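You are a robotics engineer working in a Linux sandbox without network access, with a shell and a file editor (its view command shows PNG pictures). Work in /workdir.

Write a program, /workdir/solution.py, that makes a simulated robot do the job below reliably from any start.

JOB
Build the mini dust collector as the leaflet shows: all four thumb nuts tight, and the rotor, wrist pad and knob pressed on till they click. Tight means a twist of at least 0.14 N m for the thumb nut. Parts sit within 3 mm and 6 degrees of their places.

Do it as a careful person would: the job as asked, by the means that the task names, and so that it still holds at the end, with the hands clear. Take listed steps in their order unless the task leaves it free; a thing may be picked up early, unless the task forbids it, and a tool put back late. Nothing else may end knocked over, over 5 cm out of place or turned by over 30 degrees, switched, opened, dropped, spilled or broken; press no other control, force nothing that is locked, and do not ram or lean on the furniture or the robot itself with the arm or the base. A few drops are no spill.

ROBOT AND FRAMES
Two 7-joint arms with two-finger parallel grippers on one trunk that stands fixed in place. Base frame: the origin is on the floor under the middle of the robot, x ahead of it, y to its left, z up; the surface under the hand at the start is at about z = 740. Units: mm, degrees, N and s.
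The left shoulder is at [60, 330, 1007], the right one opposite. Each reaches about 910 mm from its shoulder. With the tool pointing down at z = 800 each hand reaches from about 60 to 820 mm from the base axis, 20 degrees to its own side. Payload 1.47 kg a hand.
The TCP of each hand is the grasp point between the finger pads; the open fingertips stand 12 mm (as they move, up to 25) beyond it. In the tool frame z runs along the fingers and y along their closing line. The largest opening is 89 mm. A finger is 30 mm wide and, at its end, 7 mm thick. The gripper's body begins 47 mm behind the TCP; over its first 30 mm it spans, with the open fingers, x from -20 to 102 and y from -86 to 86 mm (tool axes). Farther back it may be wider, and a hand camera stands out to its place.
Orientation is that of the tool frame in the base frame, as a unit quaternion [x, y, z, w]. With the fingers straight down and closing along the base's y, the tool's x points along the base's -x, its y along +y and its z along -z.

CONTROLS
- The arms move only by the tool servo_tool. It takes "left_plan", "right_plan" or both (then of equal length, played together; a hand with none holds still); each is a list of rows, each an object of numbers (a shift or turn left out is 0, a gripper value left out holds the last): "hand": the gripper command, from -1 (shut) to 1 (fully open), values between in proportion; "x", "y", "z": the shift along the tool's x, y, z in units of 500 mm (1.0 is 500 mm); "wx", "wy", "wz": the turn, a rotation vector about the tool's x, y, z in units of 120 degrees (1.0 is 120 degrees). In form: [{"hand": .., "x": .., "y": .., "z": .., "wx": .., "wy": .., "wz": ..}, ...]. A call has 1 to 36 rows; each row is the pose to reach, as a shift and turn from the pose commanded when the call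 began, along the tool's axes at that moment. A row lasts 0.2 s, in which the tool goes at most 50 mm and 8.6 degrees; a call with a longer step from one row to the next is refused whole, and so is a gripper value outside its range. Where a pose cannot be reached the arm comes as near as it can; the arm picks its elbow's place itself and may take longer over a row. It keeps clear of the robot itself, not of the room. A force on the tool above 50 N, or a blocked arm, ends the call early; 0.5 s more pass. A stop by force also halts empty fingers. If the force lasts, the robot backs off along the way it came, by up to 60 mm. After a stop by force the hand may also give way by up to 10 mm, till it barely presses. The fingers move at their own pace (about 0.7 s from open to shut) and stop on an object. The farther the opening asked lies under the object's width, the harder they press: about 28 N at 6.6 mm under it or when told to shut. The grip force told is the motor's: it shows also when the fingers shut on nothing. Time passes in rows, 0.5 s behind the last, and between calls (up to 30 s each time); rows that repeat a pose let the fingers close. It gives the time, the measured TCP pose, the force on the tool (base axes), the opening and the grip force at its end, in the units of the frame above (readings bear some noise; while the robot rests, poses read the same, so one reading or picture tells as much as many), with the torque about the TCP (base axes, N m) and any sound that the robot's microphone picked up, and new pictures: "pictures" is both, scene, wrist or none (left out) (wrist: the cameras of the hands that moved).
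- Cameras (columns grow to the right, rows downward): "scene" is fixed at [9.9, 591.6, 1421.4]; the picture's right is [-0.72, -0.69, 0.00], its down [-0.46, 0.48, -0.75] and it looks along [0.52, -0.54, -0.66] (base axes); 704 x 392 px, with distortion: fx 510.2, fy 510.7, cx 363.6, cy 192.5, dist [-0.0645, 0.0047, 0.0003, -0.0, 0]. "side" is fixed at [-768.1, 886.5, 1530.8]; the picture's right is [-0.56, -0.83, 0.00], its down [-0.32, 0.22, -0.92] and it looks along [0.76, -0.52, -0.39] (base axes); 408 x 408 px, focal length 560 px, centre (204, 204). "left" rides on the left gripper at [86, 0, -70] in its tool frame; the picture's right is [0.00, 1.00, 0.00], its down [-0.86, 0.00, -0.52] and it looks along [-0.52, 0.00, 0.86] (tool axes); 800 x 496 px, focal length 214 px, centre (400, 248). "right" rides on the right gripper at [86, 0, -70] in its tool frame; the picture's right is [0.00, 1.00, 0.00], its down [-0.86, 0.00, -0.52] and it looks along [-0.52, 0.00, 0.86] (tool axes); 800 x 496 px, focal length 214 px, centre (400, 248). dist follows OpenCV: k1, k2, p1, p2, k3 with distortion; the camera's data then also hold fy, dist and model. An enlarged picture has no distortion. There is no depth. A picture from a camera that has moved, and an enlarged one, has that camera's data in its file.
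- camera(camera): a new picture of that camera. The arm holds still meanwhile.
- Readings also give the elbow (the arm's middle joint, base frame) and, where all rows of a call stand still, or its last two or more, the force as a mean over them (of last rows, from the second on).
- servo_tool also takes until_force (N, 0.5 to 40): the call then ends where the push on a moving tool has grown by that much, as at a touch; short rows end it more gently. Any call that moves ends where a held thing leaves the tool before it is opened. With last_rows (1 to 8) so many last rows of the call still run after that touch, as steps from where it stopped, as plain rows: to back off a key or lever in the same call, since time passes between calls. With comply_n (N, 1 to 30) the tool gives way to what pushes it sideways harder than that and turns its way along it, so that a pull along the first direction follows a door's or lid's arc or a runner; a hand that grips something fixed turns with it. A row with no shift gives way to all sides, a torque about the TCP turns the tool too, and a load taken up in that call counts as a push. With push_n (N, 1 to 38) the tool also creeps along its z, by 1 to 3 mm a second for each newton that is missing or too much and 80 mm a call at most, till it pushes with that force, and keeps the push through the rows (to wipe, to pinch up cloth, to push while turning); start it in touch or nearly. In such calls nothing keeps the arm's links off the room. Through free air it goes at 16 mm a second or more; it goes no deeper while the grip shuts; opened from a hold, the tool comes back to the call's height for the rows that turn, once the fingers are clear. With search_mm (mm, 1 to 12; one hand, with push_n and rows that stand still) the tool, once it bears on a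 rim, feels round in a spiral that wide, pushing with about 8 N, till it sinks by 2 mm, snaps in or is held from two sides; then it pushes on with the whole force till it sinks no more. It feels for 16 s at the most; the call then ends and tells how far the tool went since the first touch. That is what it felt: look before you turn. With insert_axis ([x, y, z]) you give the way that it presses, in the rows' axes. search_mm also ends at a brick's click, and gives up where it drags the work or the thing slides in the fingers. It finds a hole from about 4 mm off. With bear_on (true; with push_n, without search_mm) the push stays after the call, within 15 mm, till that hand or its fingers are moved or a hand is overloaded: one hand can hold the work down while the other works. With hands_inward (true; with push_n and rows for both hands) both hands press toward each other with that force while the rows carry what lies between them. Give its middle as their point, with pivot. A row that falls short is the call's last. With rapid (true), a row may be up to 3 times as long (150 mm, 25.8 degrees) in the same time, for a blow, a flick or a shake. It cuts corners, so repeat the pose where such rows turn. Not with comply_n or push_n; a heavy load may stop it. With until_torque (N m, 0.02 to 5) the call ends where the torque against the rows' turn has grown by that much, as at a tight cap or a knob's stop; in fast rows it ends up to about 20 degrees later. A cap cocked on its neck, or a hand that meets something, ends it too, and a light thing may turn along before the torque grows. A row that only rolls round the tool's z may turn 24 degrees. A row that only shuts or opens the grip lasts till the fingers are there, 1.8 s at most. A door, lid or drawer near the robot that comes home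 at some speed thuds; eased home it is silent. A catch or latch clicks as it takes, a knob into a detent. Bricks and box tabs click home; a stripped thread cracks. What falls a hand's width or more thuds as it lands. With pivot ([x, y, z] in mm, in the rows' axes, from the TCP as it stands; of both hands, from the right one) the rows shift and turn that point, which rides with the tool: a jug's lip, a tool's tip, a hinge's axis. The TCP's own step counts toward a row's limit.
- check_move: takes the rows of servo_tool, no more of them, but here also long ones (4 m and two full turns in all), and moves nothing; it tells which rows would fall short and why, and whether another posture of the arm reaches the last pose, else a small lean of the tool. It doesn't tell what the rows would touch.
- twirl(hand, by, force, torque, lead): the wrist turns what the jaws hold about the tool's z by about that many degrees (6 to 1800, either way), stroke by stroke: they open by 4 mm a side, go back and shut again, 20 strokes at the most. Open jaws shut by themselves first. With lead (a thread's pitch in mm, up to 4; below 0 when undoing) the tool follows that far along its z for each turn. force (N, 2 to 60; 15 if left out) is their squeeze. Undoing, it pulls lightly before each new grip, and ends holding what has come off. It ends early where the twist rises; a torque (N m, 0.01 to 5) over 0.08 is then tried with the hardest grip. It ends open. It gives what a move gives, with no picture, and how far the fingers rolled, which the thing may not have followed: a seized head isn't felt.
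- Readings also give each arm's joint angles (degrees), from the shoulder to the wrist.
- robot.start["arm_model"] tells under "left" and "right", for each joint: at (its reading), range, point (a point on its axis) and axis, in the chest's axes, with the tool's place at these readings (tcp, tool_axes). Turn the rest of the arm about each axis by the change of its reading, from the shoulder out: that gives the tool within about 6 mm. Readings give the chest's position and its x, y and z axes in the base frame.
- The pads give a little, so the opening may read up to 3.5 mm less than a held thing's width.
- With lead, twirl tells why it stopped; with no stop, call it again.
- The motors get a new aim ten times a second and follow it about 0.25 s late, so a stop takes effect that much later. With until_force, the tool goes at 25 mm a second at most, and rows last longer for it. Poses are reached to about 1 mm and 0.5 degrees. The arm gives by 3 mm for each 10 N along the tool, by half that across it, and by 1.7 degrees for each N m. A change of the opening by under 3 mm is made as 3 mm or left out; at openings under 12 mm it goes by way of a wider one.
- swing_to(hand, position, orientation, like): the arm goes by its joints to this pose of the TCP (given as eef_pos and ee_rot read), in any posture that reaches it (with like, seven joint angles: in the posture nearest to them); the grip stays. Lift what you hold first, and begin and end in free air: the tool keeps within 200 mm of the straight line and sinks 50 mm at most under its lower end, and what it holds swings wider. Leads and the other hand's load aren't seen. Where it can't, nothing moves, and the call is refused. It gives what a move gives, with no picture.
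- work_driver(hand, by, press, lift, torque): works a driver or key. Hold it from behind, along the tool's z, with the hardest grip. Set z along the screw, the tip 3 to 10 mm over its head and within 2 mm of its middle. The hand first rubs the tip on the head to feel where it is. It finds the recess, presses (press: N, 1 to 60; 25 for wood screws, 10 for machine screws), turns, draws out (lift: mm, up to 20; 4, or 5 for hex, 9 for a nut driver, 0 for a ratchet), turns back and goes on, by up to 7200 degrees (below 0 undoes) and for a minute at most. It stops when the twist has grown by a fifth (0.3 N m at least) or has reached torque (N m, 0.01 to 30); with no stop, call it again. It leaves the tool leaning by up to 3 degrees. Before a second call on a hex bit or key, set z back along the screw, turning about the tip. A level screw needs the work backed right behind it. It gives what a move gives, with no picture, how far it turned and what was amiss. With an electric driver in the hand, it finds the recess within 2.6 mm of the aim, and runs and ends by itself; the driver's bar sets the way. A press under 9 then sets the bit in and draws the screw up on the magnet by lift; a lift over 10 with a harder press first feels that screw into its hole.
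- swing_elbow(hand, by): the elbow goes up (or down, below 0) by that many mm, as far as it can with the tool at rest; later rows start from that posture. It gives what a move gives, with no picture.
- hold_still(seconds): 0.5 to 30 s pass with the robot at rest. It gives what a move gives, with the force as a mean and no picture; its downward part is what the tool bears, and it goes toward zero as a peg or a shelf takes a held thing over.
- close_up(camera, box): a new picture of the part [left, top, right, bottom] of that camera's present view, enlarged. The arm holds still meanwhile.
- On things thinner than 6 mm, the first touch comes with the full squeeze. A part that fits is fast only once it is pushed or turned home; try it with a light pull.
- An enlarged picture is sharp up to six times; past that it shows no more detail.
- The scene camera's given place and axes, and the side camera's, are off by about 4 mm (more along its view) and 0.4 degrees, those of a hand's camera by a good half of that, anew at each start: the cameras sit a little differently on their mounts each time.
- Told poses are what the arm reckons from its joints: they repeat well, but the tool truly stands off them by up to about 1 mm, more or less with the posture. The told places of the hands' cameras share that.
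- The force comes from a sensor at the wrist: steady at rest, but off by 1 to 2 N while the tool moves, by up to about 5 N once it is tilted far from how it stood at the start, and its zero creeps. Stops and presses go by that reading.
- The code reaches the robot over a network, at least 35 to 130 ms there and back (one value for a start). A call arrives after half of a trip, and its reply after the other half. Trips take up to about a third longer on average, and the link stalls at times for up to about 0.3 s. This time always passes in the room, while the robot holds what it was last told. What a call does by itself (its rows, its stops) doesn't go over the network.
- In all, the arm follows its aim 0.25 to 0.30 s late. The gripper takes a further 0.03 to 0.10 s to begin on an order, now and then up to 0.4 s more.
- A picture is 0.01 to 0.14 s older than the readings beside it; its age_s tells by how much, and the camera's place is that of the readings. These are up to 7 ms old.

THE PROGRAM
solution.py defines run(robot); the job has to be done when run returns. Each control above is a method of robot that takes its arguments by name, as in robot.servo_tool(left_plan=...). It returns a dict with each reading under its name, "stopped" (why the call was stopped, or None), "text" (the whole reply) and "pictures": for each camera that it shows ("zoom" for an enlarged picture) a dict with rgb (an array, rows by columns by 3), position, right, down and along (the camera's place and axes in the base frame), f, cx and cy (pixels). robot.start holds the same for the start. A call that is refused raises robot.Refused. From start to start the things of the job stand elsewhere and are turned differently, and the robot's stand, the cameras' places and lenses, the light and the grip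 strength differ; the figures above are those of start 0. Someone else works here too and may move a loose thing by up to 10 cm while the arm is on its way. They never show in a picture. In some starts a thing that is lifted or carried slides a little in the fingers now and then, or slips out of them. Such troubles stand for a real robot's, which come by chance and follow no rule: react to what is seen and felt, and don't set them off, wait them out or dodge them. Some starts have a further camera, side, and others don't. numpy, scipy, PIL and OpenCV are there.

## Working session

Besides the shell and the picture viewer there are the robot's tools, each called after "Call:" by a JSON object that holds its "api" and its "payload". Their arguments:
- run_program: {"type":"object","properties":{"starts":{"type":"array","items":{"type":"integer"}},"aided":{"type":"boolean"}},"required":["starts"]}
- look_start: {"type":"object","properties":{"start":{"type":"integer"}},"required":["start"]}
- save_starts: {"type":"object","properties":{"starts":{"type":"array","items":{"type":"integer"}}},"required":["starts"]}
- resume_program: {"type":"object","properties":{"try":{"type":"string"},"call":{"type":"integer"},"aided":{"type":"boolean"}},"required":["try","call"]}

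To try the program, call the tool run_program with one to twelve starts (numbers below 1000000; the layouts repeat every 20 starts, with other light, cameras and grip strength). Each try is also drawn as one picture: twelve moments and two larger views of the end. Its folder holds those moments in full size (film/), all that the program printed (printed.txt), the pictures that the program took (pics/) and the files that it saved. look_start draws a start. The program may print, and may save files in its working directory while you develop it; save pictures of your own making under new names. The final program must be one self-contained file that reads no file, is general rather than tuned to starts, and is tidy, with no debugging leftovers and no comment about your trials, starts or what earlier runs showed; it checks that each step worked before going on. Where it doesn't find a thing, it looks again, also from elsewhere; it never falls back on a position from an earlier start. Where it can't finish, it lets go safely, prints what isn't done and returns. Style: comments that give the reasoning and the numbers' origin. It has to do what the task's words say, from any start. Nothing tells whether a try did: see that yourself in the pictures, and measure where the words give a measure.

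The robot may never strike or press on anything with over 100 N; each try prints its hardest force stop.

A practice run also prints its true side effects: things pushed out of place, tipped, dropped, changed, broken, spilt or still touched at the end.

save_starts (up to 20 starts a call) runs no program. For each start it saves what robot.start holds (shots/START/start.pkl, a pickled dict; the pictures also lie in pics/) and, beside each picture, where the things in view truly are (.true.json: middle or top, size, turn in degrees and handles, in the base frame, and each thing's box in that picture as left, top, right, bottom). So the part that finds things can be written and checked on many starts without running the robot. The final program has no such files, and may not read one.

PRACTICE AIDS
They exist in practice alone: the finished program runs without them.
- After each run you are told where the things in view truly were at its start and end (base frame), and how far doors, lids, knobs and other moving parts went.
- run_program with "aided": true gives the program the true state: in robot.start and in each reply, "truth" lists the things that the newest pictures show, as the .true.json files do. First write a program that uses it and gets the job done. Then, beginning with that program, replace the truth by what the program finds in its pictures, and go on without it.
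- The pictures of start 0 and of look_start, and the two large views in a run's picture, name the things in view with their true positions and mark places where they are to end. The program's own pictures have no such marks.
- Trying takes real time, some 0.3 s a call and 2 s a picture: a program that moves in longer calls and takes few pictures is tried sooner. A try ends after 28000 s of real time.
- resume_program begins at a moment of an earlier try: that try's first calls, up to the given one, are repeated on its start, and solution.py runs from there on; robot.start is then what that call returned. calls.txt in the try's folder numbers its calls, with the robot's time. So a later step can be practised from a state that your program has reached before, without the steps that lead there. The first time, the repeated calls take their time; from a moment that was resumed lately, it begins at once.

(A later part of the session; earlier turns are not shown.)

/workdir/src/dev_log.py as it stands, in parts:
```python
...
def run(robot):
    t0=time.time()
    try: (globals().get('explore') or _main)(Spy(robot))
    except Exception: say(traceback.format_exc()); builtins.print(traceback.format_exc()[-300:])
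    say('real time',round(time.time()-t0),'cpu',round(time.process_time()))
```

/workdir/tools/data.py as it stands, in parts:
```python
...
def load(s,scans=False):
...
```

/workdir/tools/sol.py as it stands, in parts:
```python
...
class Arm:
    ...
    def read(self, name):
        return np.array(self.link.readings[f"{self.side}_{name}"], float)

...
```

```bash
cd /workdir; sed -n 1,260p src/80_build.py
```

```text
# ---------------------------------------------------------------- looking

# Places of the left hand for the wide pictures; the right hand's are opposite. They lie above
# the leaflet's top (260 mm), and together they show all of the table that the arms reach.
STATIONS = ((540, 450), (540, 250), (520, 50))
# A part that was lost may lie on the table, on a mat or at any height on the other parts.
GROUND = [TABLE + MAT_HEIGHT / 2]
FLOORS = GROUND + [TABLE + height for height in (14, 26, 40, 54, 68, 80)]
LEVEL_SLACK = [3, 3, 2, 0.01, 0.01, 2]
# The share of a shape's edges that the pictures must bear out. True fits reach 0.65 to 1;
# an empty seat, which is shaped like its part, can reach 0.45.
FOUND, SURELY_FOUND = 0.45, 0.58


class Looker:
    """Keeps the scene up to date, with one arm at work and the other out of its way."""

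    def __init__(self, robot):
        self.link = Link(robot)
        self.arms = [Arm(self.link, side) for side in ("left", "right")]
        self.scene = Scene()
        self.work_seen_by = None
        self.surveys = 0

    @property
    def active(self):
        return self.arms[0]

    def park(self, arm):
        point = (330, 560 * arm.sign, 1000)
        travel(self.scene, arm, down(point, arm.outward(point) - 60 * arm.sign))
        # After strong pitches the arm may be left with its elbow or wrist turned over.
        if np.abs(arm.read("joint angles")[[2, 4]]).max() > 110:
            self.link.call("swing_to", hand=arm.side, position=arm.read("eef_pos").tolist(),
                           orientation=arm.read("ee_rot").tolist(), like=arm.easy_joints.tolist())
            arm.aim = arm.pose

    def go(self, arm, pose, gap=None):
        if arm is not self.active:
            self.park(self.active)
            self.arms = self.arms[::-1]
        travel(self.scene, arm, pose, gap)

    def prepare(self):
        for arm in self.arms:
            self.park(arm)
        for arm in self.arms:
            if arm.calibrate() < 0.7:
                arm.move(shift(60, -60 * arm.sign) @ arm.aim)
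                if arm.calibrate() < 0.5:
                    raise Trouble(f"the {arm.side} camera doesn't show the fingers")

    def survey(self):
        """Wide pictures of the table, each time with the cameras turned another way."""
        views, way = [], self.surveys % 3
        self.surveys += 1
        for arm in self.arms:
            for x, y in STATIONS:
                point = (x, y * arm.sign - 60, 1030)
                yaw = (-90 * arm.sign, arm.outward(point) - 35 * arm.sign, 90 * arm.sign)[way]
                self.go(arm, down(point, yaw), WIDEST)
                views.append(arm.look())
        return Survey(views)

    def take_stock(self, lost=None):
        """Find all the loose parts anew, and the assembly if it has gone from its place."""
        scene = self.scene
        for _ in range(3):
            survey = self.survey()
            survey.map_ground(scene)
            scene.things = [thing for thing in scene.things if thing.built_in or thing.kind == "leaflet"]
            if scene.of_kind("base") and not scene.work.measured:
                work = scene.work
                for found in survey.find(work.kind, scene.of_kind("leaflet"), 1, [work.pose[2, 3]], []):
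                    scene.move_work(level(found.pose))
            lacking = []
            for kind in LOOKS:
                count = (4 if kind in ("damper", "nut") else 1) - len(scene.of_kind(kind))
                floors = FLOORS if kind == lost else GROUND
                found = survey.find(kind, scene.things, count, floors, scene.false_finds) if count else []
                scene.things += found
                lacking += [kind] * (count - len(found))
            for base in scene.loose("base"):
                base.pose, base.built_in = level(base.pose), True
            if not lacking:
                return
        print("Not found on the table:", ", ".join(lacking))

    def picture(self, arm, thing, point, radius):
        """An enlarged picture round a point that knows what may hide the thing."""
        if arm.load:
            arm.load.pose = arm.pose @ arm.hold
        view = arm.look(point, radius)
        view.mind(self.scene.others(thing), point, 1.6 * radius)
        return view

    def pair(self, thing, arm=None):
        """Two close pictures of a thing from side by side, if possible by the given arm."""
        radius, arm = max(65, thing.shape.radius + 20), arm or self.active
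        ways = {each: viewpoints(self.scene, each, thing.middle, radius) for each in self.arms}
        arm = min(self.arms, key=lambda each: ways[each][0] + 5 * (each is not arm))
        if not ways[arm][1]:
            raise Trouble(f"the {thing.kind} is out of reach")
        views = []
        for pose in ways[arm][1]:
            self.go(arm, pose, WIDEST)
            views.append(self.picture(arm, thing, thing.middle, radius))
        return views

    def scan(self, thing):
        """Measure a loose part, and the small ones beside it."""
        views = self.pair(thing, min(self.arms, key=lambda arm: norm(thing.middle - arm.shoulder)))
        beside = [other for other in self.scene.others(thing) if other.kind in SMALL
                  and not (other.measured or other.built_in) and norm(other.middle - thing.middle) < 50]
        for part in (thing, *beside):
            for view in views:
                view.mind(self.scene.others(part), part.middle, part.shape.radius)
            pose, share = locate(part.kind, part.pose, views)
            taken = any(norm(apply(pose, part.shape.middle) - other.middle) < 8
                        for other in self.scene.others(part) if other.kind == part.kind)
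            if share > FOUND and not taken:
                part.pose, part.measured = pose, True
        if not thing.measured:
            self.scene.false_finds.append(thing)
            raise Trouble(f"no {thing.kind} is where one was seen")

    def scan_work(self, arm):
        """Measure where the assembly stands. Returns the pictures."""
        if not self.scene.of_kind("base"):
            raise Trouble("the base was not found")
        work = self.scene.work
        views = self.pair(work, arm)
        for reach, step, yaws in ((4, 2, steps(2, 2)), (24, 3, np.add.outer([0, 180], steps(12, 3)).ravel())):
            moves = grid(steps(reach, step), steps(reach, step), [0])
            _, pose = search_pose(work.shape, work.pose, views, moves, step, yaws)
            for fine in (3, 1.5):
                pose, share = fit_pose(work.shape, pose, views, LEVEL_SLACK, fine)
            work.measured = share > FOUND
            if work.measured:
                self.scene.move_work(level(pose))
                self.work_seen_by = self.active
                return views
        raise Trouble(f"the {work.kind} is not where it was")

    def seat_of(self, step, near=None):
        """A step's seat; of those that differ only by a turn, the one nearest to a pose."""
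        host = self.scene.of_kind(step.host)[0].pose
        if near is None or not SYMMETRY[step.kind]:
            return host @ step.seat @ turn(z=0 if near is None else yaw_of(inv(host) @ near))
        return min((host @ seat for seat in step.seats), key=lambda seat: norm(rotvec(inv(seat) @ near)))

    def inspect(self, arm, step, part):
        """Look at a part on the assembly. Returns how high its foot is over its seat."""
        views = self.scan_work(arm)
        for view in views:
            view.mind(self.scene.others(part), part.middle, part.shape.radius + step.mouth)
        seat = self.seat_of(step, part.pose)
        _, pose = search_pose(part.shape, seat, views, grid([0], [0], np.arange(-2, step.mouth + 2)), 1)
        pose, share = fit_pose(part.shape, pose, views, [1.5, 1.5, 2, 2, 2, 2])
        off = inv(seat) @ pose
        if share < SURELY_FOUND or norm(off[:2, 3]) > 2.5 or tilt_of(off) > 5:
            raise Trouble("it is not seen in its place")
        part.pose = level(pose)
        return step.height(off)


# ---------------------------------------------------------------- building

ATTEMPTS = 10
# Where a part is tried next if it doesn't go on, along the tool's x and y. The fingers centre
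# it along y, so x is the less sure. Each move scatters by 0.4 mm, so the same aim is worth repeating.
NUDGES = ((0, 0), (0, 0), (0.9, 0), (-0.9, 0), (0, 0.9), (0, -0.9), (0, 0), (1.8, 0), (-1.8, 0))
NUT_WIDTH, NUT_OPENING = 22, 32
# A nut is tight at 0.14 N m; the wrist's reading scatters by 0.015.
TIGHT = 0.155


class Builder(Looker):
    def __init__(self, robot):
        super().__init__(robot)
        self.last_pick = self.lifted = None
        self.placed = {}

    def take_hold(self, pick):
        """Close the fingers on a part. Returns its pose in the hand."""
        arm, thing, grasp = pick.arm, pick.thing, pick.grasp
        self.last_pick = pick
        # The way in runs between the pads, as steeply as they allow.
        closing = pick.tool[:3, 1]
        way = unit([0, 0, 1] - closing * closing[2])
        top = apply(thing.pose, thing.shape.surface)[:, 2].max()
        tips = apply(pick.tool, hand_surface(pick.opening))[:, 2].min()
        rise = shift(*way * (top + 5 - tips) / way[2])
        self.go(arm, rise @ pick.tool, pick.opening)
        if arm.feel(rise @ pick.tool) > 3:
            raise Trouble(f"something is in the way over the {thing.kind}")
        # Someone may have moved it meanwhile. This look also shares the arm's error at the grasp.
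        view = self.picture(arm, thing, thing.middle, thing.shape.radius + 14)
        _, pose = search_pose(thing.shape, pick.pose, [view], grid(steps(3, 1), steps(3, 1), [0]), 1)
        pose, share = fit_pose(thing.shape, pose, [view], [1.5, 1.5, 0.3, 0.5, 0.5, 1])
        if share < FOUND:
            thing.measured = False
            raise Trouble(f"the {thing.kind} is no longer where it was")
        tool = pose @ grasp.tool
        arm.settle(rise @ tool)
        # A corner of the pads needs all the depth that there is, so it may go on to the ground.
        deeper = 1.5 * (abs(grasp.offset) > 5 or grasp.overlap < 2)
        if arm.feel(shift(*-deeper * way) @ tool, 3, 2.5) > 3 + deeper:
            raise Trouble(f"the fingers touched something beside the {thing.kind}")
        # A full squeeze would pinch a damper's hole. A light one takes a second to build up.
        arm.grip(13 if thing.kind == "damper" else 0, 5)
        if not arm.grips or abs(arm.gap - grasp.width) > 3.5:
            raise Trouble(f"the fingers did not close on the {thing.kind}")
        # The pads centre the part and turn it flat against themselves.
        off = apply(inv(arm.pose) @ pose, grasp.point) - apply(inv(grasp.tool), grasp.point)
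        return shift(off[0], 0, off[2]) @ inv(grasp.tool)

    def pick_up(self, pick):
        pick.arm.hold = self.take_hold(pick)
        pick.arm.load, pick.thing.measured, self.lifted = pick.thing, False, pick.thing.kind

    def let_go(self, arm):
        _, opening = room(self.scene.relief(arm.load), arm.pose, round(arm.gap))
        if arm.load:
            arm.load.pose = arm.pose @ arm.hold
        arm.grip(opening + 2)
        arm.load = None

    def measure_hold(self, arm):
        """Find the part in the fingers. It may have slid between the pads or swung on them."""
        part = arm.load
        if not arm.grips:
            raise Trouble(f"the {part.kind} slipped out of the fingers")
        view = self.picture(arm, part, apply(arm.pose @ arm.hold, part.shape.middle), part.shape.radius + 14)
        # Of what the opening lacks of a damper's width, the rubber gives three quarters.
        squash = np.diag([1, 0.25 + 0.75 * arm.gap / 16 if part.kind == "damper" else 1, 1, 1])
        hold = squash @ arm.hold
        pose, share = fit_pose(part.shape, view.tool @ hold, [view], [1, 0.3, 0.12, 1, 2, 0.5], 2, view.tool)
        swings = [about((0, 0, fingertip(arm.gap) - 3), turn(y=swing)) for swing in steps(24, 4)]
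        _, slid = max((search_pose(part.shape, view.tool @ swing @ hold, [view], grid([0], [0], steps(9, 1)), 1)
                       for swing in swings), key=lambda found: found[0])
        slid, slid_share = fit_pose(part.shape, slid, [view], [1, 0.3, 2, 1, 4, 0.5], 2, view.tool)
        # One picture tells depth only to a millimetre, so a slide is believed only if it is plain.
        if slid_share > share + (0.12 if abs((slid - pose)[2, 3]) < 1.6 else 0):
            pose, share = slid, slid_share
        if share < FOUND:
            raise Trouble(f"the {part.kind} is not seen in the fingers")
        arm.hold = inv(view.tool) @ pose @ inv(hold) @ arm.hold

    def put_down(self, arm, pose):
        self.go(arm, pose)
        arm.feel(raised(pose, 8))
        arm.feel(pose, 3, 1.5)
        self.let_go(arm)

    def set_base(self):
        """Bring the base within reach, and learn from it how far each arm's told height is off."""
        self.gauge_height(self.active)
```

```bash
cd /workdir; sed -n 261,520p src/80_build.py
```

```text
        way = plan_pull(self.scene, self.arms)
        if way.any():
            self.pull_base(way)
        for arm in self.arms:
            self.gauge_height(arm)

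    def gauge_height(self, arm):
        self.scan_work(arm)
        arm, error = self.work_seen_by, self.scene.work.pose[2, 3] - TABLE
        arm.height_error, arm.aim = arm.height_error + error, raised(arm.aim, -error)
        self.scene.move_work(raised(self.scene.work.pose, -error))

    def pull_base(self, way):
        """Slide the base by its power block, with that end raised a little so that it can't dig in."""
        choices = picks(self.scene, self.arms, self.scene.work)
        if not choices:
            raise Trouble("the base is out of reach")
        arm = choices[0].arm
        hold = self.take_hold(choices[0])
        arm.move(raised(arm.aim, 3))
        short = arm.feel(shift(*way) @ arm.aim, 10)
        arm.feel(raised(arm.aim, -3), 3, 1)
        self.scene.move_work(level(arm.pose @ hold))
        self.work_seen_by = None
        self.let_go(arm)
        if short > 10:
            raise Trouble("the base met something on its way")

    def fetch(self, step, pitch):
        """Pick up a part so that it can go straight into its place. Returns the arm and the seat.

        A part that lies badly, or on the wrong side of the table, is first stood somewhere else.
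        """
        scene = self.scene
        for _ in range(5):
            parts = scene.loose(step.kind)
            if not parts:
                raise Trouble("it was not found")
            for part in parts:
                if not part.measured:
                    self.scan(part)
            choices = [found for found in (picks(scene, self.arms, part) for part in parts) if found]
            # A part that fell on the assembly hides it and is in the way, so it's taken off first.
            fallen = [found for found in choices if scene.lies_on_work(found[0].thing)]
            plans = [plan_fitting(scene, step, found, pitch) for found in choices if not fallen]
            if any(plans):
                pick, seat = min(filter(None, plans), key=lambda plan: plan[0].cost)
                if self.work_seen_by is not pick.arm:
                    self.scan_work(pick.arm)
                self.pick_up(pick)
                return pick.arm, seat
            pick, rest = plan_clearing(scene, self.arms, step, fallen or choices)
            self.pick_up(pick)
            self.put_down(pick.arm, rest)
        raise Trouble("no grip on it was found that lets it go in")

    def set_in(self, arm, step, seat):
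        """Lower the held part into its place by sight and feel, and let go of it."""
        host = self.scene.of_kind(step.host)[0]

        def hand_at(height):
            return raised(host.pose @ seat, height) @ inv(arm.hold)

        def height():
            return step.height(inv(host.pose @ seat) @ arm.pose @ arm.hold)

        self.go(arm, hand_at(step.mouth))
        for nudge in NUDGES:
            self.measure_hold(arm)
            # From here the camera errs as the hand does, so the error drops out.
            mouth = apply(host.pose @ seat, (0, 0, step.mouth))
            view = self.picture(arm, host, mouth, arm.load.shape.radius + 45)
            pose, share = fit_pose(host.shape, host.pose, [view], [1, 1, 0.5, 0.01, 0.01, 0.3])
            if share > FOUND:
                self.scene.move_work(level(pose) @ inv(host.pose) @ self.scene.work.pose)
            aside = shift(*apply(turn(z=yaw_of(arm.pose)), (*nudge, 0)))
            if arm.feel(aside @ hand_at(step.mouth + 3)) > 3:
                raise Trouble("something is in the way over its place")
            arm.settle(aside @ hand_at(step.mouth + 3))
            # A damper is let go in the air; the others go on till they bear.
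            bottom = step.release or -3
            # At each stop the arm gives way to a push from the side, so the next try binds less.
            for force in (3, 5, 6, 6, 6):
                before = height()
                arm.feel(raised(arm.aim, bottom - before), force, 1.5)
                if height() < bottom + 2 or (force > 3 and height() > before - 0.8):
                    break
            self.measure_hold(arm)
            if height() < step.inside:
                self.let_go(arm)
                return
            arm.feel(raised(arm.aim, step.mouth + 3 - height()), 8)
        raise Trouble("it did not go into its place")

    def place(self, step, pitch):
        arm, seat = self.fetch(step, pitch)
        part = arm.load
        self.set_in(arm, step, seat)
        part.built_in, part.pose = True, self.scene.of_kind(step.host)[0].pose @ seat
        try:
            if self.inspect(arm, step, part) > (step.inside if step.kind in FASTENED else 2.5):
                raise Trouble("it is not down in its place")
        except Trouble:
            part.built_in = False
            raise
        return part

    def handiest(self, point):
        """The arm that works best straight over a point."""
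        return min(self.arms, key=lambda arm: arm.strain(down(point, arm.outward(point) + 180))
                   + (arm is not self.active))

    def tighten(self, step, nut):
        """Run a nut down its stud in strokes of the wrist, then twist it tight."""
        # The fingertips stay 3.5 mm over the frame, so that the pads have all of the nut.
        grip_point = (0, 0, 3.5 + fingertip(NUT_WIDTH))
        arm = self.handiest(apply(self.seat_of(step), grip_point))
        if self.work_seen_by is not arm:
            self.scan_work(arm)
        wound, sweep = plan_stroke(self.scene, arm, apply(self.seat_of(step), grip_point))
        self.go(arm, wound, NUT_OPENING)
        if arm.feel(wound, 3, 3) > 3:
            raise Trouble("the fingers touched something beside the nut")
        # Six turns bring it down; the strokes suffice for twice as many.
        for _ in range(round(12 * 360 / sweep)):
            arm.settle(wound)
            self.grip_nut(arm)
            met_twist = arm.spin(sweep, until_torque=0.07)
            self.wind_back(arm, wound)
            if met_twist and self.twist(arm, wound, sweep) >= TIGHT:
                if self.inspect(arm, step, nut) > 2:
                    raise Trouble("it jams above the frame")
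                return
        raise Trouble("it did not get tight")

    @staticmethod
    def grip_nut(arm):
        arm.grip(0)
        if abs(arm.gap - NUT_WIDTH) > 3.5:
            raise Trouble("the fingers did not close on the nut")

    @staticmethod
    def wind_back(arm, wound):
        arm.grip(NUT_OPENING)
        arm.spin(arm.roll(arm.aim) - arm.roll(wound))

    def twist(self, arm, wound, sweep):
        """Turn a nut on in small steps. Returns the greatest twist that it bore at rest.

        The pads ride over its knurls at about 0.2 N m, once in 30 degrees, so it can't be stripped.
        """
        arm.settle(wound)
        zero, most = arm.read("ft_torque")[2], 0.0
        self.grip_nut(arm)
        for turned in range(5, min(sweep, 90) + 1, 5):
            arm.play([arm.aim @ turn(z=5)] * 3)
            most = max(most, arm.read("ft_torque")[2] - zero)
            if most > TIGHT + 0.03 or (turned >= 30 and most < 0.05):
                break
        self.wind_back(arm, wound)
        return most

    def press(self, step, part, clicks):
        """Press a part home with the shut fingertips, harder and harder till it clicks."""
        tip_point = (0, 0, part.shape.size[2] + fingertip(0))
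        arm = self.handiest(apply(part.pose, tip_point))
        if self.link.clicks == clicks:
            if self.work_seen_by is not arm:
                self.scan_work(arm)
            on_top = plan_press(self.scene, arm, apply(part.pose, tip_point))
            self.go(arm, on_top, 0)
            arm.feel(raised(on_top, 4))
            arm.feel(raised(on_top, -step.mouth), 3, 1)
            for force in (10, 18, 26, 33, 38, 38):
                # The arm bends aside as it pushes, by 0.15 mm for each newton; that is given back.
                aside = shift(*0.15 * arm.read("contact_force")[:2])
                arm.play([aside @ arm.aim] * 8, push_n=force)
                if self.link.clicks > clicks:
                    break
            # The push has left the commanded pose up to 25 mm below the hand.
            arm.play(arm.path(raised(arm.aim, 40), 6))
            arm.aim = arm.pose
        if self.inspect(arm, step, part) > 2.5 or self.link.clicks == clicks:
            raise Trouble("it did not click home")

    def fit(self, step, attempt, clicks):
        if step not in self.placed:
            # If a slanted grip keeps failing, the part is stood up for a plain one.
            self.placed[step] = self.place(step, 0 if attempt % 4 > 1 else step.pitch)
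        if step.kind == "nut":
            self.tighten(step, self.placed[step])
        elif step.kind in FASTENED:
            self.press(step, self.placed[step], clicks)

    def free_hands(self):
        """Put a part that is still held back where it lay, and open the fingers."""
        for arm in self.arms:
            arm.aim = arm.pose
            if arm.load and arm.grips:
                self.put_down(arm, self.last_pick.tool)
            elif arm.grips:
                self.let_go(arm)
            arm.load = None

    def keep_trying(self, name, action):
        """Do something; when it fails, take stock of the table and try again."""
        self.scene.failed_picks, self.lifted = [], None
        for attempt in range(ATTEMPTS):
            try:
                if attempt:
                    self.free_hands()
                    self.take_stock(self.lifted)
                self.last_pick = None
                return action(attempt)
            except (Trouble, self.link.robot.Refused) as trouble:
                print(f"{name}: {trouble}")
                self.work_seen_by = None
                if self.last_pick:
                    self.scene.failed_picks.append(self.last_pick)
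        raise Trouble(f"{ATTEMPTS} attempts at the {name} failed")


def run(robot):
    builder, left = Builder(robot), list(STEPS)
    try:
        builder.prepare()
        builder.take_stock()
        builder.keep_trying("base", lambda attempt: builder.set_base())
        while left:
            step, clicks = left[0], builder.link.clicks
            builder.keep_trying(step.name, lambda attempt: builder.fit(step, attempt, clicks))
            left.pop(0)
    except (Trouble, robot.Refused) as trouble:
        print(f"Giving up: {trouble}.")
    try:
        builder.free_hands()
        for arm in builder.arms:
            builder.park(arm)
    except (Trouble, robot.Refused) as trouble:
        print(f"The hands could not be drawn back: {trouble}.")
    print("Not done: " + ", ".join(step.name for step in left) if left else "The dust collector is built.")
```

```bash
cd /workdir; sh tools/build.sh src/dev_log.py src/dev_trace.py src/dev_drop.py; cat tools/fake.py | head -30; mkdir -p /tmp/sm && cd /tmp/sm && PYTHONPATH=$PYTHONPATH:/workdir/tools python - <<'E'
import sol, pickle, glob
class R:
    class Refused(Exception): pass
    start=pickle.load(open(sorted(glob.glob('/workdir/shots/*/start.pkl'))[0],'rb'))
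    def servo_tool(s,**k): raise R.Refused('x')
sol.run(R())
print(open('log.txt').read())
E
```

```text
"""kinematic stand-in for the robot: checks rows, no physics"""
import sys,pickle,numpy as np,os,time
sys.path.insert(0,'/workdir/tools')
from lay import truth
from scipy.spatial.transform import Rotation as R
class Fake:
    class Refused(Exception): pass
    def __init__(s,n):
        s.start=pickle.load(open(f'/workdir/shots/{n}/start.pkl','rb'));s.start['truth']=truth(n);s.r={k:v for k,v in s.start.items() if k!='pictures'};s.r['pictures']={}
    def servo_tool(s,**kw):
        h='left' if 'left_plan' in kw else 'right';rows=kw[h+'_plan'];assert len(rows)<=36
        p0=np.array(s.r[h+'_eef_pos']);R0=R.from_quat(s.r[h+'_ee_rot']);p,Q=p0,R0;q=list(s.r[h+'_joint angles']);sg=1 if h=='left' else -1
        for w in rows:
            p1=p0+R0.apply([w[k]*500 for k in'xyz']);Q1=R0*R.from_rotvec([w['w'+k]*120 for k in'xyz'],degrees=True);d=(Q.inv()*Q1).as_rotvec(degrees=True)
            if np.linalg.norm(p1-p)>50 or np.linalg.norm(d)>(24 if np.linalg.norm(p1-p)+np.linalg.norm(d[:2])<1e-3 else 8.6): raise s.Refused(f'step {p1-p} {d}')
            p,Q=p1,Q1
            if 'hand' in w: s.r[h+'_finger_gap']=(w['hand']+1)*44.4
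            o=Q.inv().apply((p-[60,330*sg,0])*[1,1,0]);a=sg*np.degrees(np.arctan2(o[1],o[0]));q[6]+=(a-q[6]+180)%360-180
            if abs(q[6])>178 and not getattr(s,'w',0): s.w=1;print('q7',q[6],h,s.r['time_s'],p)
        s.r=dict(s.r);s.r.update({h+'_eef_pos':list(p.round(2)),h+'_ee_rot':list(Q.as_quat()),h+'_joint angles':q,'time_s':round(s.r['time_s']+.6+.2*len(rows),1)});return s.r
    def camera(s,camera): return {'pictures':{camera:s.start['pictures'][camera]}}
    def close_up(s,camera,box): return {'pictures':{'zoom':s.start['pictures'][camera]}}
    def swing_to(s,**k): return s.r
if __name__=='__main__':
    os.chdir('/tmp');g={};exec(open('/workdir/solution.py').read(),g);g['mount_from_fingers']=lambda v:(g['TOLD_MOUNT'],1)
    for n in sys.argv[1:]:
        t=time.time();f=Fake(int(n));g['run'](f);print(n,f.r['time_s'],round(time.time()-t,1))
Giving up: x.
The hands could not be drawn back: x.
Not done: damper 1, damper 2, damper 3, damper 4, fan frame, thumb nut 1, thumb nut 2, thumb nut 3, thumb nut 4, rotor, cover, filter, grille, knob, wrist padTraceback (most recent call last):
  File "<stdin>", line 7, in <module>
FileNotFoundError: [Errno 2] No such file or directory: 'log.txt'
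```

```bash
cd /workdir; cat tools/build.sh; cd /tmp/sm && PYTHONPATH=$PYTHONPATH:/workdir python - <<'E'
import solution as sol, pickle, glob
class R:
    class Refused(Exception): pass
    start=pickle.load(open(sorted(glob.glob('/workdir/shots/*/start.pkl'))[0],'rb'))
    def servo_tool(s,**k): raise R.Refused('x')
sol.run(R())
print(open('log.txt').read())
E
rm -rf /workdir/__pycache__; df -h /workdir | tail -1; du -sh /workdir/runs
```

```text
#!/bin/sh
# build.sh [extra files appended for practice]
cd /workdir; cat src/[0-9]*.py "$@" > solution.py; cat src/[0-9]*.py > tools/sol.py
#1 servo_tool REFUSED x
Giving up: x.
>> free_hands cpu1
#2 servo_tool REFUSED x
The hands could not be drawn back: x.
Not done: damper 1, damper 2, damper 3, damper 4, fan frame, thumb nut 1, thumb nut 2, thumb nut 3, thumb nut 4, rotor, cover, filter, grille, knob, wrist pad
real time 0 cpu 1

/dev/vda        252G  4.2G   77G   6% /
2.7G	/workdir/runs
```

Call:
{"api": "run_program", "payload": {"starts": [224,225,226,229,230,231,232,236,238,239], "aided": true}}

```text
start 224: the program ran to its end; ended at 2211 s after 1111 calls; force stops 0; side effects: none; picture: runs/017_start224/film.png
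truly, at the start (base frame, mm): collector base middle [545.0, -100.0, 767.0], turned -93.0 degrees; rubber damper middle [495.0, 302.0, 749.0], turned -153.0 degrees; rubber damper middle [416.0, 257.0, 752.0], turned -72.0 degrees; rubber damper middle [453.0, 279.0, 752.0], turned -72.0 degrees; rubber damper middle [410.0, 207.0, 752.0], turned -103.0 degrees; fan frame middle [581.0, 76.0, 756.0], turned -92.0 degrees; collector cover middle [481.0, -283.0, 780.0], turned -90.0 degrees; pleated filter middle [411.0, -482.0, 752.0], turned 174.0 degrees; grille middle [635.0, -515.0, 754.0], turned 154.0 degrees; thumb nut middle [497.0, 263.0, 754.0], turned -86.0 degrees; thumb nut middle [500.0, 215.0, 754.0], turned -86.0 degrees; thumb nut middle [541.0, 266.0, 754.0], turned -86.0 degrees; thumb nut middle [542.0, 187.0, 754.0], turned -91.0 degrees; fan rotor middle [452.0, 81.0, 760.0], turned -92.0 degrees; wrist pad middle [617.0, 246.0, 754.0], turned -86.0 degrees; speed knob middle [580.0, 244.0, 754.0], turned -86.0 degrees
truly, at the end (base frame, mm): collector base middle [506.0, -67.0, 767.0], turned -93.0 degrees; rubber damper middle [485.0, -108.0, 758.0], turned -131.0 degrees; rubber damper middle [572.0, -30.0, 758.0], turned -4.0 degrees; rubber damper middle [489.0, -25.0, 758.0], turned 14.0 degrees; rubber damper middle [567.0, -112.0, 758.0], turned -22.0 degrees; fan frame middle [528.0, -69.0, 774.0], turned -93.0 degrees; collector cover middle [506.0, -67.0, 789.0], turned -93.0 degrees; pleated filter middle [528.0, -68.0, 810.0], turned 87.0 degrees; grille middle [528.0, -68.0, 825.0], turned -93.0 degrees; thumb nut middle [497.0, 263.0, 754.0], turned -86.0 degrees; thumb nut middle [500.0, 215.0, 754.0], turned -86.0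 degrees; thumb nut middle [541.0, 266.0, 754.0], turned -86.0 degrees; thumb nut middle [542.0, 187.0, 754.0], turned -91.0 degrees; fan rotor middle [529.0, -68.0, 782.0], turned -40.0 degrees; wrist pad middle [617.0, 246.0, 754.0], turned -86.0 degrees; speed knob middle [580.0, 244.0, 754.0], turned -86.0 degrees
SKIP thumb nut 1
SKIP thumb nut 2
SKIP thumb nut 3
SKIP thumb nut 4
SKIP knob
SKIP wrist pad

start 225: the program ran to its end; ended at 2369 s after 1171 calls; force stops 0; side effects: none; picture: runs/017_start225/film.png
truly, at the start (base frame, mm): collector base middle [542.0, -45.0, 767.0], turned -88.0 degrees; rubber damper middle [457.0, 347.0, 749.0], turned 1.0 degrees; rubber damper middle [444.0, 260.0, 752.0], turned -96.0 degrees; rubber damper middle [544.0, 349.0, 746.0], turned 43.0 degrees; rubber damper middle [377.0, 349.0, 746.0], turned 147.0 degrees; fan frame middle [587.0, 107.0, 756.0], turned 159.0 degrees; collector cover middle [527.0, -220.0, 780.0], turned -88.0 degrees; pleated filter middle [409.0, -456.0, 752.0], turned -33.0 degrees; grille middle [624.0, -456.0, 754.0], turned 153.0 degrees; thumb nut middle [496.0, 309.0, 754.0], turned -90.0 degrees; thumb nut middle [496.0, 261.0, 754.0], turned -90.0 degrees; thumb nut middle [540.0, 309.0, 754.0], turned -90.0 degrees; thumb nut middle [540.0, 261.0, 754.0], turned -90.0 degrees; fan rotor middle [432.0, 122.0, 760.0], turned -88.0 degrees; wrist pad middle [614.0, 285.0, 754.0], turned -90.0 degrees; speed knob middle [577.0, 285.0, 754.0], turned -90.0 degrees
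truly, at the end (base frame, mm): collector base middle [534.0, -40.0, 767.0], turned -88.0 degrees; rubber damper middle [595.0, 4.0, 758.0], turned -110.0 degrees; rubber damper middle [598.0, -79.0, 758.0], turned -96.0 degrees; rubber damper middle [513.0, 1.0, 758.0], turned -108.0 degrees; rubber damper middle [517.0, -81.0, 758.0], turned -177.0 degrees; fan frame middle [556.0, -40.0, 774.0], turned 92.0 degrees; collector cover middle [473.0, -139.0, 802.0], turned -98.0 degrees; pleated filter middle [409.0, -456.0, 752.0], turned -33.0 degrees; grille middle [624.0, -456.0, 754.0], turned 153.0 degrees; thumb nut middle [516.0, -82.0, 792.0], turned 151.0 degrees; thumb nut middle [511.0, 41.0, 751.0], turned -179.0 degrees; thumb nut middle [596.0, 4.0, 792.0], turned -77.0 degrees; thumb nut middle [513.0, 1.0, 792.0], turned -34.0 degrees; fan rotor middle [556.0, -39.0, 782.0], turned 12.0 degrees; wrist pad middle [615.0, 285.0, 754.0], turned -90.0 degrees; speed knob middle [578.0, 285.0, 754.0], turned -90.0 degrees
SKIP thumb nut 3
SKIP thumb nut 4
SKIP cover
(step, attempt, clicks))
                                                   ~~~~~~~~~~~^^^^^^^^^^^^^^^^^^^^^^^
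  File "solution.py", line 2032, in fit
    if step.kind in('frame','cover'): raise RuntimeError('stop')
                                      ^^^^^^^^^^^^^^^^^^^^^^^^^^
RuntimeError: stop

start 226: the program ran to its end; ended at 1797 s after 888 calls; force stops 0; side effects: none; picture: runs/017_start226/film.png
truly, at the start (base frame, mm): collector base middle [643.0, -139.0, 767.0], turned -94.0 degrees; rubber damper middle [554.0, 234.0, 752.0], turned 89.0 degrees; rubber damper middle [567.0, 124.0, 749.0], turned 86.0 degrees; rubber damper middle [475.0, 248.0, 746.0], turned 149.0 degrees; rubber damper middle [476.0, 146.0, 746.0], turned -152.0 degrees; fan frame middle [677.0, 31.0, 756.0], turned 19.0 degrees; collector cover middle [624.0, -322.0, 780.0], turned -83.0 degrees; pleated filter middle [501.0, -565.0, 752.0], turned -71.0 degrees; grille middle [713.0, -495.0, 754.0], turned 17.0 degrees; thumb nut middle [596.0, 209.0, 754.0], turned -90.0 degrees; thumb nut middle [596.0, 161.0, 754.0], turned -90.0 degrees; thumb nut middle [640.0, 209.0, 754.0], turned -90.0 degrees; thumb nut middle [640.0, 161.0, 754.0], turned -90.0 degrees; fan rotor middle [556.0, 37.0, 760.0], turned -91.0 degrees; wrist pad middle [714.0, 185.0, 754.0], turned -90.0 degrees; speed knob middle [677.0, 185.0, 754.0], turned -90.0 degrees
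truly, at the end (base frame, mm): collector base middle [539.0, -110.0, 767.0], turned -95.0 degrees; rubber damper middle [606.0, -75.0, 758.0], turned -57.0 degrees; rubber damper middle [599.0, -156.0, 758.0], turned 126.0 degrees; rubber damper middle [522.0, -67.0, 758.0], turned 141.0 degrees; rubber damper middle [516.0, -150.0, 758.0], turned -153.0 degrees; fan frame middle [561.0, -113.0, 774.0], turned -95.0 degrees; collector cover middle [534.0, -150.0, 807.0], turned -101.0 degrees; pleated filter middle [501.0, -565.0, 752.0], turned -71.0 degrees; grille middle [713.0, -495.0, 754.0], turned 17.0 degrees; thumb nut middle [523.0, -68.0, 792.0], turned 176.0 degrees; thumb nut middle [516.0, -150.0, 792.0], turned -22.0 degrees; thumb nut middle [605.0, -74.0, 792.0], turned -142.0 degrees; thumb nut middle [530.0, -33.0, 754.0], turned -175.0 degrees; fan rotor middle [561.0, -112.0, 782.0], turned 51.0 degrees; wrist pad middle [714.0, 185.0, 754.0], turned -90.0 degrees; speed knob middle [677.0, 185.0, 754.0], turned -90.0 degrees
SKIP thumb nut 4
SKIP cover
(step, attempt, clicks))
                                                   ~~~~~~~~~~~^^^^^^^^^^^^^^^^^^^^^^^
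  File "solution.py", line 2032, in fit
    if step.kind in('frame','cover'): raise RuntimeError('stop')
                                      ^^^^^^^^^^^^^^^^^^^^^^^^^^
RuntimeError: stop

start 229: the program ran to its end; ended at 750 s after 359 calls; force stops 0; side effects: none; picture: runs/017_start229/film.png
truly, at the start (base frame, mm): collector base middle [626.0, -25.0, 767.0], turned -90.0 degrees; rubber damper middle [496.0, 255.0, 752.0], turned 104.0 degrees; rubber damper middle [633.0, 338.0, 752.0], turned 100.0 degrees; rubber damper middle [477.0, 291.0, 752.0], turned -146.0 degrees; rubber damper middle [479.0, 350.0, 749.0], turned 99.0 degrees; fan frame middle [642.0, 134.0, 756.0], turned -2.0 degrees; collector cover middle [541.0, -210.0, 780.0], turned -89.0 degrees; pleated filter middle [468.0, -451.0, 752.0], turned 3.0 degrees; grille middle [646.0, -409.0, 754.0], turned 20.0 degrees; thumb nut middle [552.0, 312.0, 754.0], turned -90.0 degrees; thumb nut middle [553.0, 264.0, 754.0], turned -90.0 degrees; thumb nut middle [596.0, 312.0, 754.0], turned -90.0 degrees; thumb nut middle [597.0, 264.0, 754.0], turned -90.0 degrees; fan rotor middle [501.0, 130.0, 760.0], turned -89.0 degrees; wrist pad middle [697.0, 335.0, 753.0], turned -76.0 degrees; speed knob middle [634.0, 288.0, 754.0], turned -90.0 degrees
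truly, at the end (base frame, mm): collector base middle [556.0, -20.0, 767.0], turned -91.0 degrees; rubber damper middle [620.0, 21.0, 758.0], turned 176.0 degrees; rubber damper middle [538.0, 22.0, 758.0], turned 83.0 degrees; rubber damper middle [619.0, -62.0, 758.0], turned -98.0 degrees; rubber damper middle [537.0, -61.0, 758.0], turned 5.0 degrees; fan frame middle [588.0, -5.0, 786.0], turned 3.0 degrees; collector cover middle [486.0, -228.0, 780.0], turned -90.0 degrees; pleated filter middle [468.0, -451.0, 752.0], turned 3.0 degrees; grille middle [646.0, -409.0, 754.0], turned 20.0 degrees; thumb nut middle [552.0, 312.0, 754.0], turned -90.0 degrees; thumb nut middle [553.0, 264.0, 754.0], turned -90.0 degrees; thumb nut middle [596.0, 312.0, 754.0], turned -90.0 degrees; thumb nut middle [597.0, 264.0, 754.0], turned -90.0 degrees; fan rotor middle [501.0, 130.0, 760.0], turned -89.0 degrees; wrist pad middle [697.0, 335.0, 753.0], turned -76.0 degrees; speed knob middle [633.0, 288.0, 754.0], turned -90.0 degrees
SKIP fan frame
(step, attempt, clicks))
                                                   ~~~~~~~~~~~^^^^^^^^^^^^^^^^^^^^^^^
  File "solution.py", line 2032, in fit
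    if step.kind in('frame','cover'): raise RuntimeError('stop')
                                      ^^^^^^^^^^^^^^^^^^^^^^^^^^
RuntimeError: stop

start 230: the program ran to its end; ended at 1049 s after 524 calls; force stops 0; side effects: none; picture: runs/017_start230/film.png
truly, at the start (base frame, mm): collector base middle [656.0, -156.0, 767.0], turned -93.0 degrees; rubber damper middle [466.0, 134.0, 746.0], turned 113.0 degrees; rubber damper middle [476.0, 236.0, 746.0], turned 24.0 degrees; rubber damper middle [561.0, 158.0, 752.0], turned 126.0 degrees; rubber damper middle [676.0, 146.0, 752.0], turned 123.0 degrees; fan frame middle [628.0, 4.0, 756.0], turned -89.0 degrees; collector cover middle [635.0, -318.0, 780.0], turned -90.0 degrees; pleated filter middle [519.0, -540.0, 752.0], turned -100.0 degrees; grille middle [724.0, -516.0, 754.0], turned -148.0 degrees; thumb nut middle [596.0, 209.0, 754.0], turned -90.0 degrees; thumb nut middle [596.0, 161.0, 754.0], turned -90.0 degrees; thumb nut middle [640.0, 209.0, 754.0], turned -90.0 degrees; thumb nut middle [640.0, 161.0, 754.0], turned -90.0 degrees; fan rotor middle [499.0, 1.0, 760.0], turned -89.0 degrees; wrist pad middle [714.0, 185.0, 754.0], turned -90.0 degrees; speed knob middle [677.0, 185.0, 754.0], turned -90.0 degrees
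truly, at the end (base frame, mm): collector base middle [526.0, -145.0, 767.0], turned -93.0 degrees; rubber damper middle [505.0, -185.0, 758.0], turned -145.0 degrees; rubber damper middle [592.0, -108.0, 758.0], turned 5.0 degrees; rubber damper middle [587.0, -189.0, 758.0], turned 129.0 degrees; rubber damper middle [509.0, -103.0, 758.0], turned 52.0 degrees; fan frame middle [628.0, 4.0, 756.0], turned -89.0 degrees; collector cover middle [635.0, -318.0, 780.0], turned -90.0 degrees; pleated filter middle [519.0, -540.0, 752.0], turned -100.0 degrees; grille middle [724.0, -516.0, 754.0], turned -148.0 degrees; thumb nut middle [596.0, 209.0, 754.0], turned -90.0 degrees; thumb nut middle [596.0, 161.0, 754.0], turned -90.0 degrees; thumb nut middle [640.0, 209.0, 754.0], turned -90.0 degrees; thumb nut middle [640.0, 161.0, 754.0], turned -90.0 degrees; fan rotor middle [510.0, 10.0, 760.0], turned 18.0 degrees; wrist pad middle [714.0, 185.0, 754.0], turned -90.0 degrees; speed knob middle [677.0, 185.0, 754.0], turned -90.0 degrees
SKIP fan frame
(step, attempt, clicks))
                                                   ~~~~~~~~~~~^^^^^^^^^^^^^^^^^^^^^^^
  File "solution.py", line 2032, in fit
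    if step.kind in('frame','cover'): raise RuntimeError('stop')
                                      ^^^^^^^^^^^^^^^^^^^^^^^^^^
RuntimeError: stop

start 231: the program ran to its end; ended at 2129 s after 1092 calls; force stops 1, the hardest at 75 N; side effects: none; picture: runs/017_start231/film.png
truly, at the start (base frame, mm): collector base middle [530.0, -33.0, 767.0], turned -87.0 degrees; rubber damper middle [432.0, 345.0, 752.0], turned 15.0 degrees; rubber damper middle [385.0, 247.0, 752.0], turned 142.0 degrees; rubber damper middle [315.0, 317.0, 747.0], turned -83.0 degrees; rubber damper middle [378.0, 350.0, 749.0], turned 59.0 degrees; fan frame middle [521.0, 143.0, 756.0], turned -90.0 degrees; collector cover middle [442.0, -208.0, 780.0], turned -80.0 degrees; pleated filter middle [348.0, -461.0, 752.0], turned 135.0 degrees; grille middle [580.0, -462.0, 754.0], turned -139.0 degrees; thumb nut middle [441.0, 320.0, 754.0], turned -84.0 degrees; thumb nut middle [432.0, 254.0, 754.0], turned -8.0 degrees; thumb nut middle [485.0, 325.0, 754.0], turned -84.0 degrees; thumb nut middle [495.0, 260.0, 754.0], turned 78.0 degrees; fan rotor middle [392.0, 142.0, 760.0], turned -90.0 degrees; wrist pad middle [561.0, 309.0, 754.0], turned -84.0 degrees; speed knob middle [524.0, 305.0, 754.0], turned -84.0 degrees
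truly, at the end (base frame, mm): collector base middle [527.0, -26.0, 767.0], turned -87.0 degrees; rubber damper middle [589.0, 18.0, 758.0], turned -132.0 degrees; rubber damper middle [506.0, 14.0, 758.0], turned 172.0 degrees; rubber damper middle [592.0, -63.0, 758.0], turned -53.0 degrees; rubber damper middle [510.0, -68.0, 758.0], turned -66.0 degrees; fan frame middle [549.0, -25.0, 774.0], turned 92.0 degrees; collector cover middle [528.0, -25.0, 789.0], turned -87.0 degrees; pleated filter middle [550.0, -24.0, 810.0], turned 93.0 degrees; grille middle [611.0, -320.0, 753.0], turned -129.0 degrees; thumb nut middle [441.0, 320.0, 754.0], turned -84.0 degrees; thumb nut middle [589.0, 18.0, 792.0], turned 58.0 degrees; thumb nut middle [417.0, -97.0, 748.0], turned 141.0 degrees; thumb nut middle [506.0, 15.0, 792.0], turned -12.0 degrees; fan rotor middle [550.0, -24.0, 782.0], turned -57.0 degrees; wrist pad middle [561.0, 309.0, 754.0], turned -84.0 degrees; speed knob middle [524.0, 305.0, 754.0], turned -84.0 degrees
SKIP thumb nut 3
SKIP thumb nut 4
SKIP grille
SKIP knob
SKIP wrist pad

start 232: the program ran to its end; ended at 1974 s after 1004 calls; force stops 0; side effects: none; picture: runs/017_start232/film.png
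truly, at the start (base frame, mm): collector base middle [619.0, -91.0, 767.0], turned -91.0 degrees; rubber damper middle [547.0, 310.0, 747.0], turned 176.0 degrees; rubber damper middle [480.0, 293.0, 752.0], turned 12.0 degrees; rubber damper middle [407.0, 207.0, 746.0], turned 149.0 degrees; rubber damper middle [446.0, 179.0, 747.0], turned -6.0 degrees; fan frame middle [610.0, 129.0, 756.0], turned 92.0 degrees; collector cover middle [583.0, -261.0, 780.0], turned -95.0 degrees; pleated filter middle [438.0, -441.0, 752.0], turned -81.0 degrees; grille middle [615.0, -454.0, 754.0], turned 57.0 degrees; thumb nut middle [547.0, 266.0, 754.0], turned -92.0 degrees; thumb nut middle [527.0, 193.0, 754.0], turned 117.0 degrees; thumb nut middle [591.0, 264.0, 754.0], turned -92.0 degrees; thumb nut middle [569.0, 229.0, 754.0], turned 78.0 degrees; fan rotor middle [493.0, 80.0, 760.0], turned -90.0 degrees; wrist pad middle [664.0, 237.0, 754.0], turned -92.0 degrees; speed knob middle [613.0, 210.0, 754.0], turned -1.0 degrees
truly, at the end (base frame, mm): collector base middle [513.0, -62.0, 767.0], turned -90.0 degrees; rubber damper middle [577.0, -22.0, 758.0], turned -26.0 degrees; rubber damper middle [575.0, -104.0, 758.0], turned -23.0 degrees; rubber damper middle [494.0, -21.0, 758.0], turned 112.0 degrees; rubber damper middle [493.0, -104.0, 758.0], turned 137.0 degrees; fan frame middle [534.0, -62.0, 774.0], turned 180.0 degrees; collector cover middle [513.0, -63.0, 789.0], turned -90.0 degrees; pleated filter middle [536.0, -62.0, 810.0], turned -90.0 degrees; grille middle [657.0, -253.0, 748.0], turned 61.0 degrees; thumb nut middle [568.0, 55.0, 754.0], turned -76.0 degrees; thumb nut middle [494.0, -21.0, 792.0], turned -10.0 degrees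; thumb nut middle [591.0, 258.0, 754.0], turned -95.0 degrees; thumb nut middle [569.0, 229.0, 754.0], turned 78.0 degrees; fan rotor middle [493.0, 80.0, 760.0], turned -90.0 degrees; wrist pad middle [664.0, 236.0, 754.0], turned -92.0 degrees; speed knob middle [613.0, 210.0, 754.0], turned -1.0 degrees
SKIP thumb nut 2
SKIP thumb nut 3
SKIP thumb nut 4
SKIP rotor
SKIP grille
SKIP knob
SKIP wrist pad

start 236: the program ran to its end; ended at 662 s after 299 calls; force stops 0; side effects: none; picture: runs/017_start236/film.png
truly, at the start (base frame, mm): collector base middle [649.0, -152.0, 767.0], turned -94.0 degrees; rubber damper middle [587.0, 120.0, 746.0], turned 100.0 degrees; rubber damper middle [455.0, 135.0, 746.0], turned 83.0 degrees; rubber damper middle [512.0, 208.0, 752.0], turned -160.0 degrees; rubber damper middle [552.0, 161.0, 752.0], turned -90.0 degrees; fan frame middle [644.0, 18.0, 756.0], turned -88.0 degrees; collector cover middle [630.0, -327.0, 780.0], turned -91.0 degrees; pleated filter middle [488.0, -567.0, 752.0], turned -91.0 degrees; grille middle [743.0, -564.0, 754.0], turned 161.0 degrees; thumb nut middle [596.0, 209.0, 754.0], turned -90.0 degrees; thumb nut middle [596.0, 161.0, 754.0], turned -90.0 degrees; thumb nut middle [640.0, 209.0, 754.0], turned -90.0 degrees; thumb nut middle [640.0, 161.0, 754.0], turned -90.0 degrees; fan rotor middle [515.0, 14.0, 760.0], turned -88.0 degrees; wrist pad middle [714.0, 185.0, 754.0], turned -90.0 degrees; speed knob middle [677.0, 185.0, 754.0], turned -90.0 degrees
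truly, at the end (base frame, mm): collector base middle [520.0, -140.0, 767.0], turned -93.0 degrees; rubber damper middle [498.0, -180.0, 758.0], turned -164.0 degrees; rubber damper middle [503.0, -98.0, 758.0], turned 46.0 degrees; rubber damper middle [586.0, -103.0, 758.0], turned 129.0 degrees; rubber damper middle [581.0, -184.0, 758.0], turned -98.0 degrees; fan frame middle [644.0, 18.0, 756.0], turned -88.0 degrees; collector cover middle [630.0, -327.0, 780.0], turned -91.0 degrees; pleated filter middle [488.0, -567.0, 752.0], turned -91.0 degrees; grille middle [743.0, -564.0, 754.0], turned 161.0 degrees; thumb nut middle [596.0, 209.0, 754.0], turned -90.0 degrees; thumb nut middle [596.0, 161.0, 754.0], turned -90.0 degrees; thumb nut middle [640.0, 209.0, 754.0], turned -90.0 degrees; thumb nut middle [640.0, 161.0, 754.0], turned -90.0 degrees; fan rotor middle [515.0, 14.0, 760.0], turned -88.0 degrees; wrist pad middle [714.0, 185.0, 754.0], turned -90.0 degrees; speed knob middle [677.0, 185.0, 754.0], turned -90.0 degrees
SKIP fan frame
(step, attempt, clicks))
                                                   ~~~~~~~~~~~^^^^^^^^^^^^^^^^^^^^^^^
  File "solution.py", line 2032, in fit
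    if step.kind in('frame','cover'): raise RuntimeError('stop')
                                      ^^^^^^^^^^^^^^^^^^^^^^^^^^
RuntimeError: stop

start 238: the program ran to its end; ended at 2330 s after 1099 calls; force stops 0; side effects: none; picture: runs/017_start238/film.png
truly, at the start (base frame, mm): collector base middle [553.0, 6.0, 767.0], turned -93.0 degrees; rubber damper middle [392.0, 289.0, 752.0], turned -30.0 degrees; rubber damper middle [430.0, 268.0, 747.0], turned 174.0 degrees; rubber damper middle [462.0, 398.0, 746.0], turned 151.0 degrees; rubber damper middle [537.0, 271.0, 746.0], turned 5.0 degrees; fan frame middle [596.0, 156.0, 756.0], turned 104.0 degrees; collector cover middle [533.0, -160.0, 780.0], turned -90.0 degrees; pleated filter middle [412.0, -384.0, 752.0], turned -8.0 degrees; grille middle [571.0, -365.0, 754.0], turned 171.0 degrees; thumb nut middle [496.0, 359.0, 754.0], turned -90.0 degrees; thumb nut middle [496.0, 311.0, 754.0], turned -90.0 degrees; thumb nut middle [540.0, 359.0, 754.0], turned -90.0 degrees; thumb nut middle [540.0, 311.0, 754.0], turned -90.0 degrees; fan rotor middle [443.0, 180.0, 760.0], turned -90.0 degrees; wrist pad middle [614.0, 335.0, 754.0], turned -90.0 degrees; speed knob middle [577.0, 335.0, 754.0], turned -90.0 degrees
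truly, at the end (base frame, mm): collector base middle [553.0, 8.0, 767.0], turned -95.0 degrees; rubber damper middle [527.0, 61.0, 756.0], turned -127.0 degrees; rubber damper middle [613.0, -39.0, 758.0], turned -132.0 degrees; rubber damper middle [531.0, -32.0, 758.0], turned 126.0 degrees; rubber damper middle [619.0, 43.0, 758.0], turned -19.0 degrees; fan frame middle [575.0, 5.0, 774.0], turned 175.0 degrees; collector cover middle [567.0, 74.0, 804.0], turned -87.0 degrees; pleated filter middle [412.0, -384.0, 752.0], turned -8.0 degrees; grille middle [571.0, -365.0, 754.0], turned 171.0 degrees; thumb nut middle [585.0, -25.0, 760.0], turned 34.0 degrees; thumb nut middle [537.0, 50.0, 792.0], turned 39.0 degrees; thumb nut middle [620.0, 44.0, 792.0], turned -62.0 degrees; thumb nut middle [531.0, -32.0, 792.0], turned -169.0 degrees; fan rotor middle [578.0, 84.0, 774.0], turned 175.0 degrees; wrist pad middle [615.0, 336.0, 754.0], turned -90.0 degrees; speed knob middle [578.0, 336.0, 754.0], turned -90.0 degrees
SKIP damper 1
SKIP thumb nut 4
SKIP rotor
SKIP cover
(step, attempt, clicks))
                                                   ~~~~~~~~~~~^^^^^^^^^^^^^^^^^^^^^^^
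  File "solution.py", line 2032, in fit
    if step.kind in('frame','cover'): raise RuntimeError('stop')
                                      ^^^^^^^^^^^^^^^^^^^^^^^^^^
RuntimeError: stop

start 239: the program ran to its end; ended at 3688 s after 1910 calls; force stops 0; side effects: none; picture: runs/017_start239/film.png
truly, at the start (base frame, mm): collector base middle [507.0, -143.0, 767.0], turned -99.0 degrees; rubber damper middle [359.0, 256.0, 747.0], turned -178.0 degrees; rubber damper middle [320.0, 180.0, 747.0], turned -86.0 degrees; rubber damper middle [328.0, 147.0, 749.0], turned 16.0 degrees; rubber damper middle [475.0, 123.0, 749.0], turned -179.0 degrees; fan frame middle [522.0, 30.0, 756.0], turned -90.0 degrees; collector cover middle [439.0, -315.0, 780.0], turned -90.0 degrees; pleated filter middle [353.0, -483.0, 752.0], turned 12.0 degrees; grille middle [566.0, -528.0, 754.0], turned 110.0 degrees; thumb nut middle [446.0, 209.0, 754.0], turned -90.0 degrees; thumb nut middle [446.0, 161.0, 754.0], turned -90.0 degrees; thumb nut middle [490.0, 209.0, 754.0], turned -90.0 degrees; thumb nut middle [490.0, 161.0, 754.0], turned -90.0 degrees; fan rotor middle [393.0, 30.0, 760.0], turned -90.0 degrees; wrist pad middle [564.0, 185.0, 754.0], turned -90.0 degrees; speed knob middle [527.0, 185.0, 754.0], turned -90.0 degrees
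truly, at the end (base frame, mm): collector base middle [457.0, -127.0, 767.0], turned -99.0 degrees; rubber damper middle [359.0, 256.0, 747.0], turned -178.0 degrees; rubber damper middle [526.0, -96.0, 758.0], turned 89.0 degrees; rubber damper middle [444.0, -84.0, 758.0], turned 103.0 degrees; rubber damper middle [431.0, 121.0, 747.0], turned 45.0 degrees; fan frame middle [479.0, -130.0, 774.0], turned -99.0 degrees; collector cover middle [456.0, -127.0, 789.0], turned -98.0 degrees; pleated filter middle [479.0, -129.0, 810.0], turned 82.0 degrees; grille middle [479.0, -130.0, 825.0], turned 82.0 degrees; thumb nut middle [513.0, -177.0, 791.0], turned -87.0 degrees; thumb nut middle [444.0, -83.0, 792.0], turned -78.0 degrees; thumb nut middle [431.0, -165.0, 791.0], turned 83.0 degrees; thumb nut middle [525.0, -96.0, 792.0], turned -125.0 degrees; fan rotor middle [479.0, -130.0, 782.0], turned -122.0 degrees; wrist pad middle [396.0, -98.0, 829.0], turned -98.0 degrees; speed knob middle [386.0, -164.0, 828.0], turned 56.0 degrees
SKIP damper 3
SKIP damper 4
SKIP thumb nut 4
```

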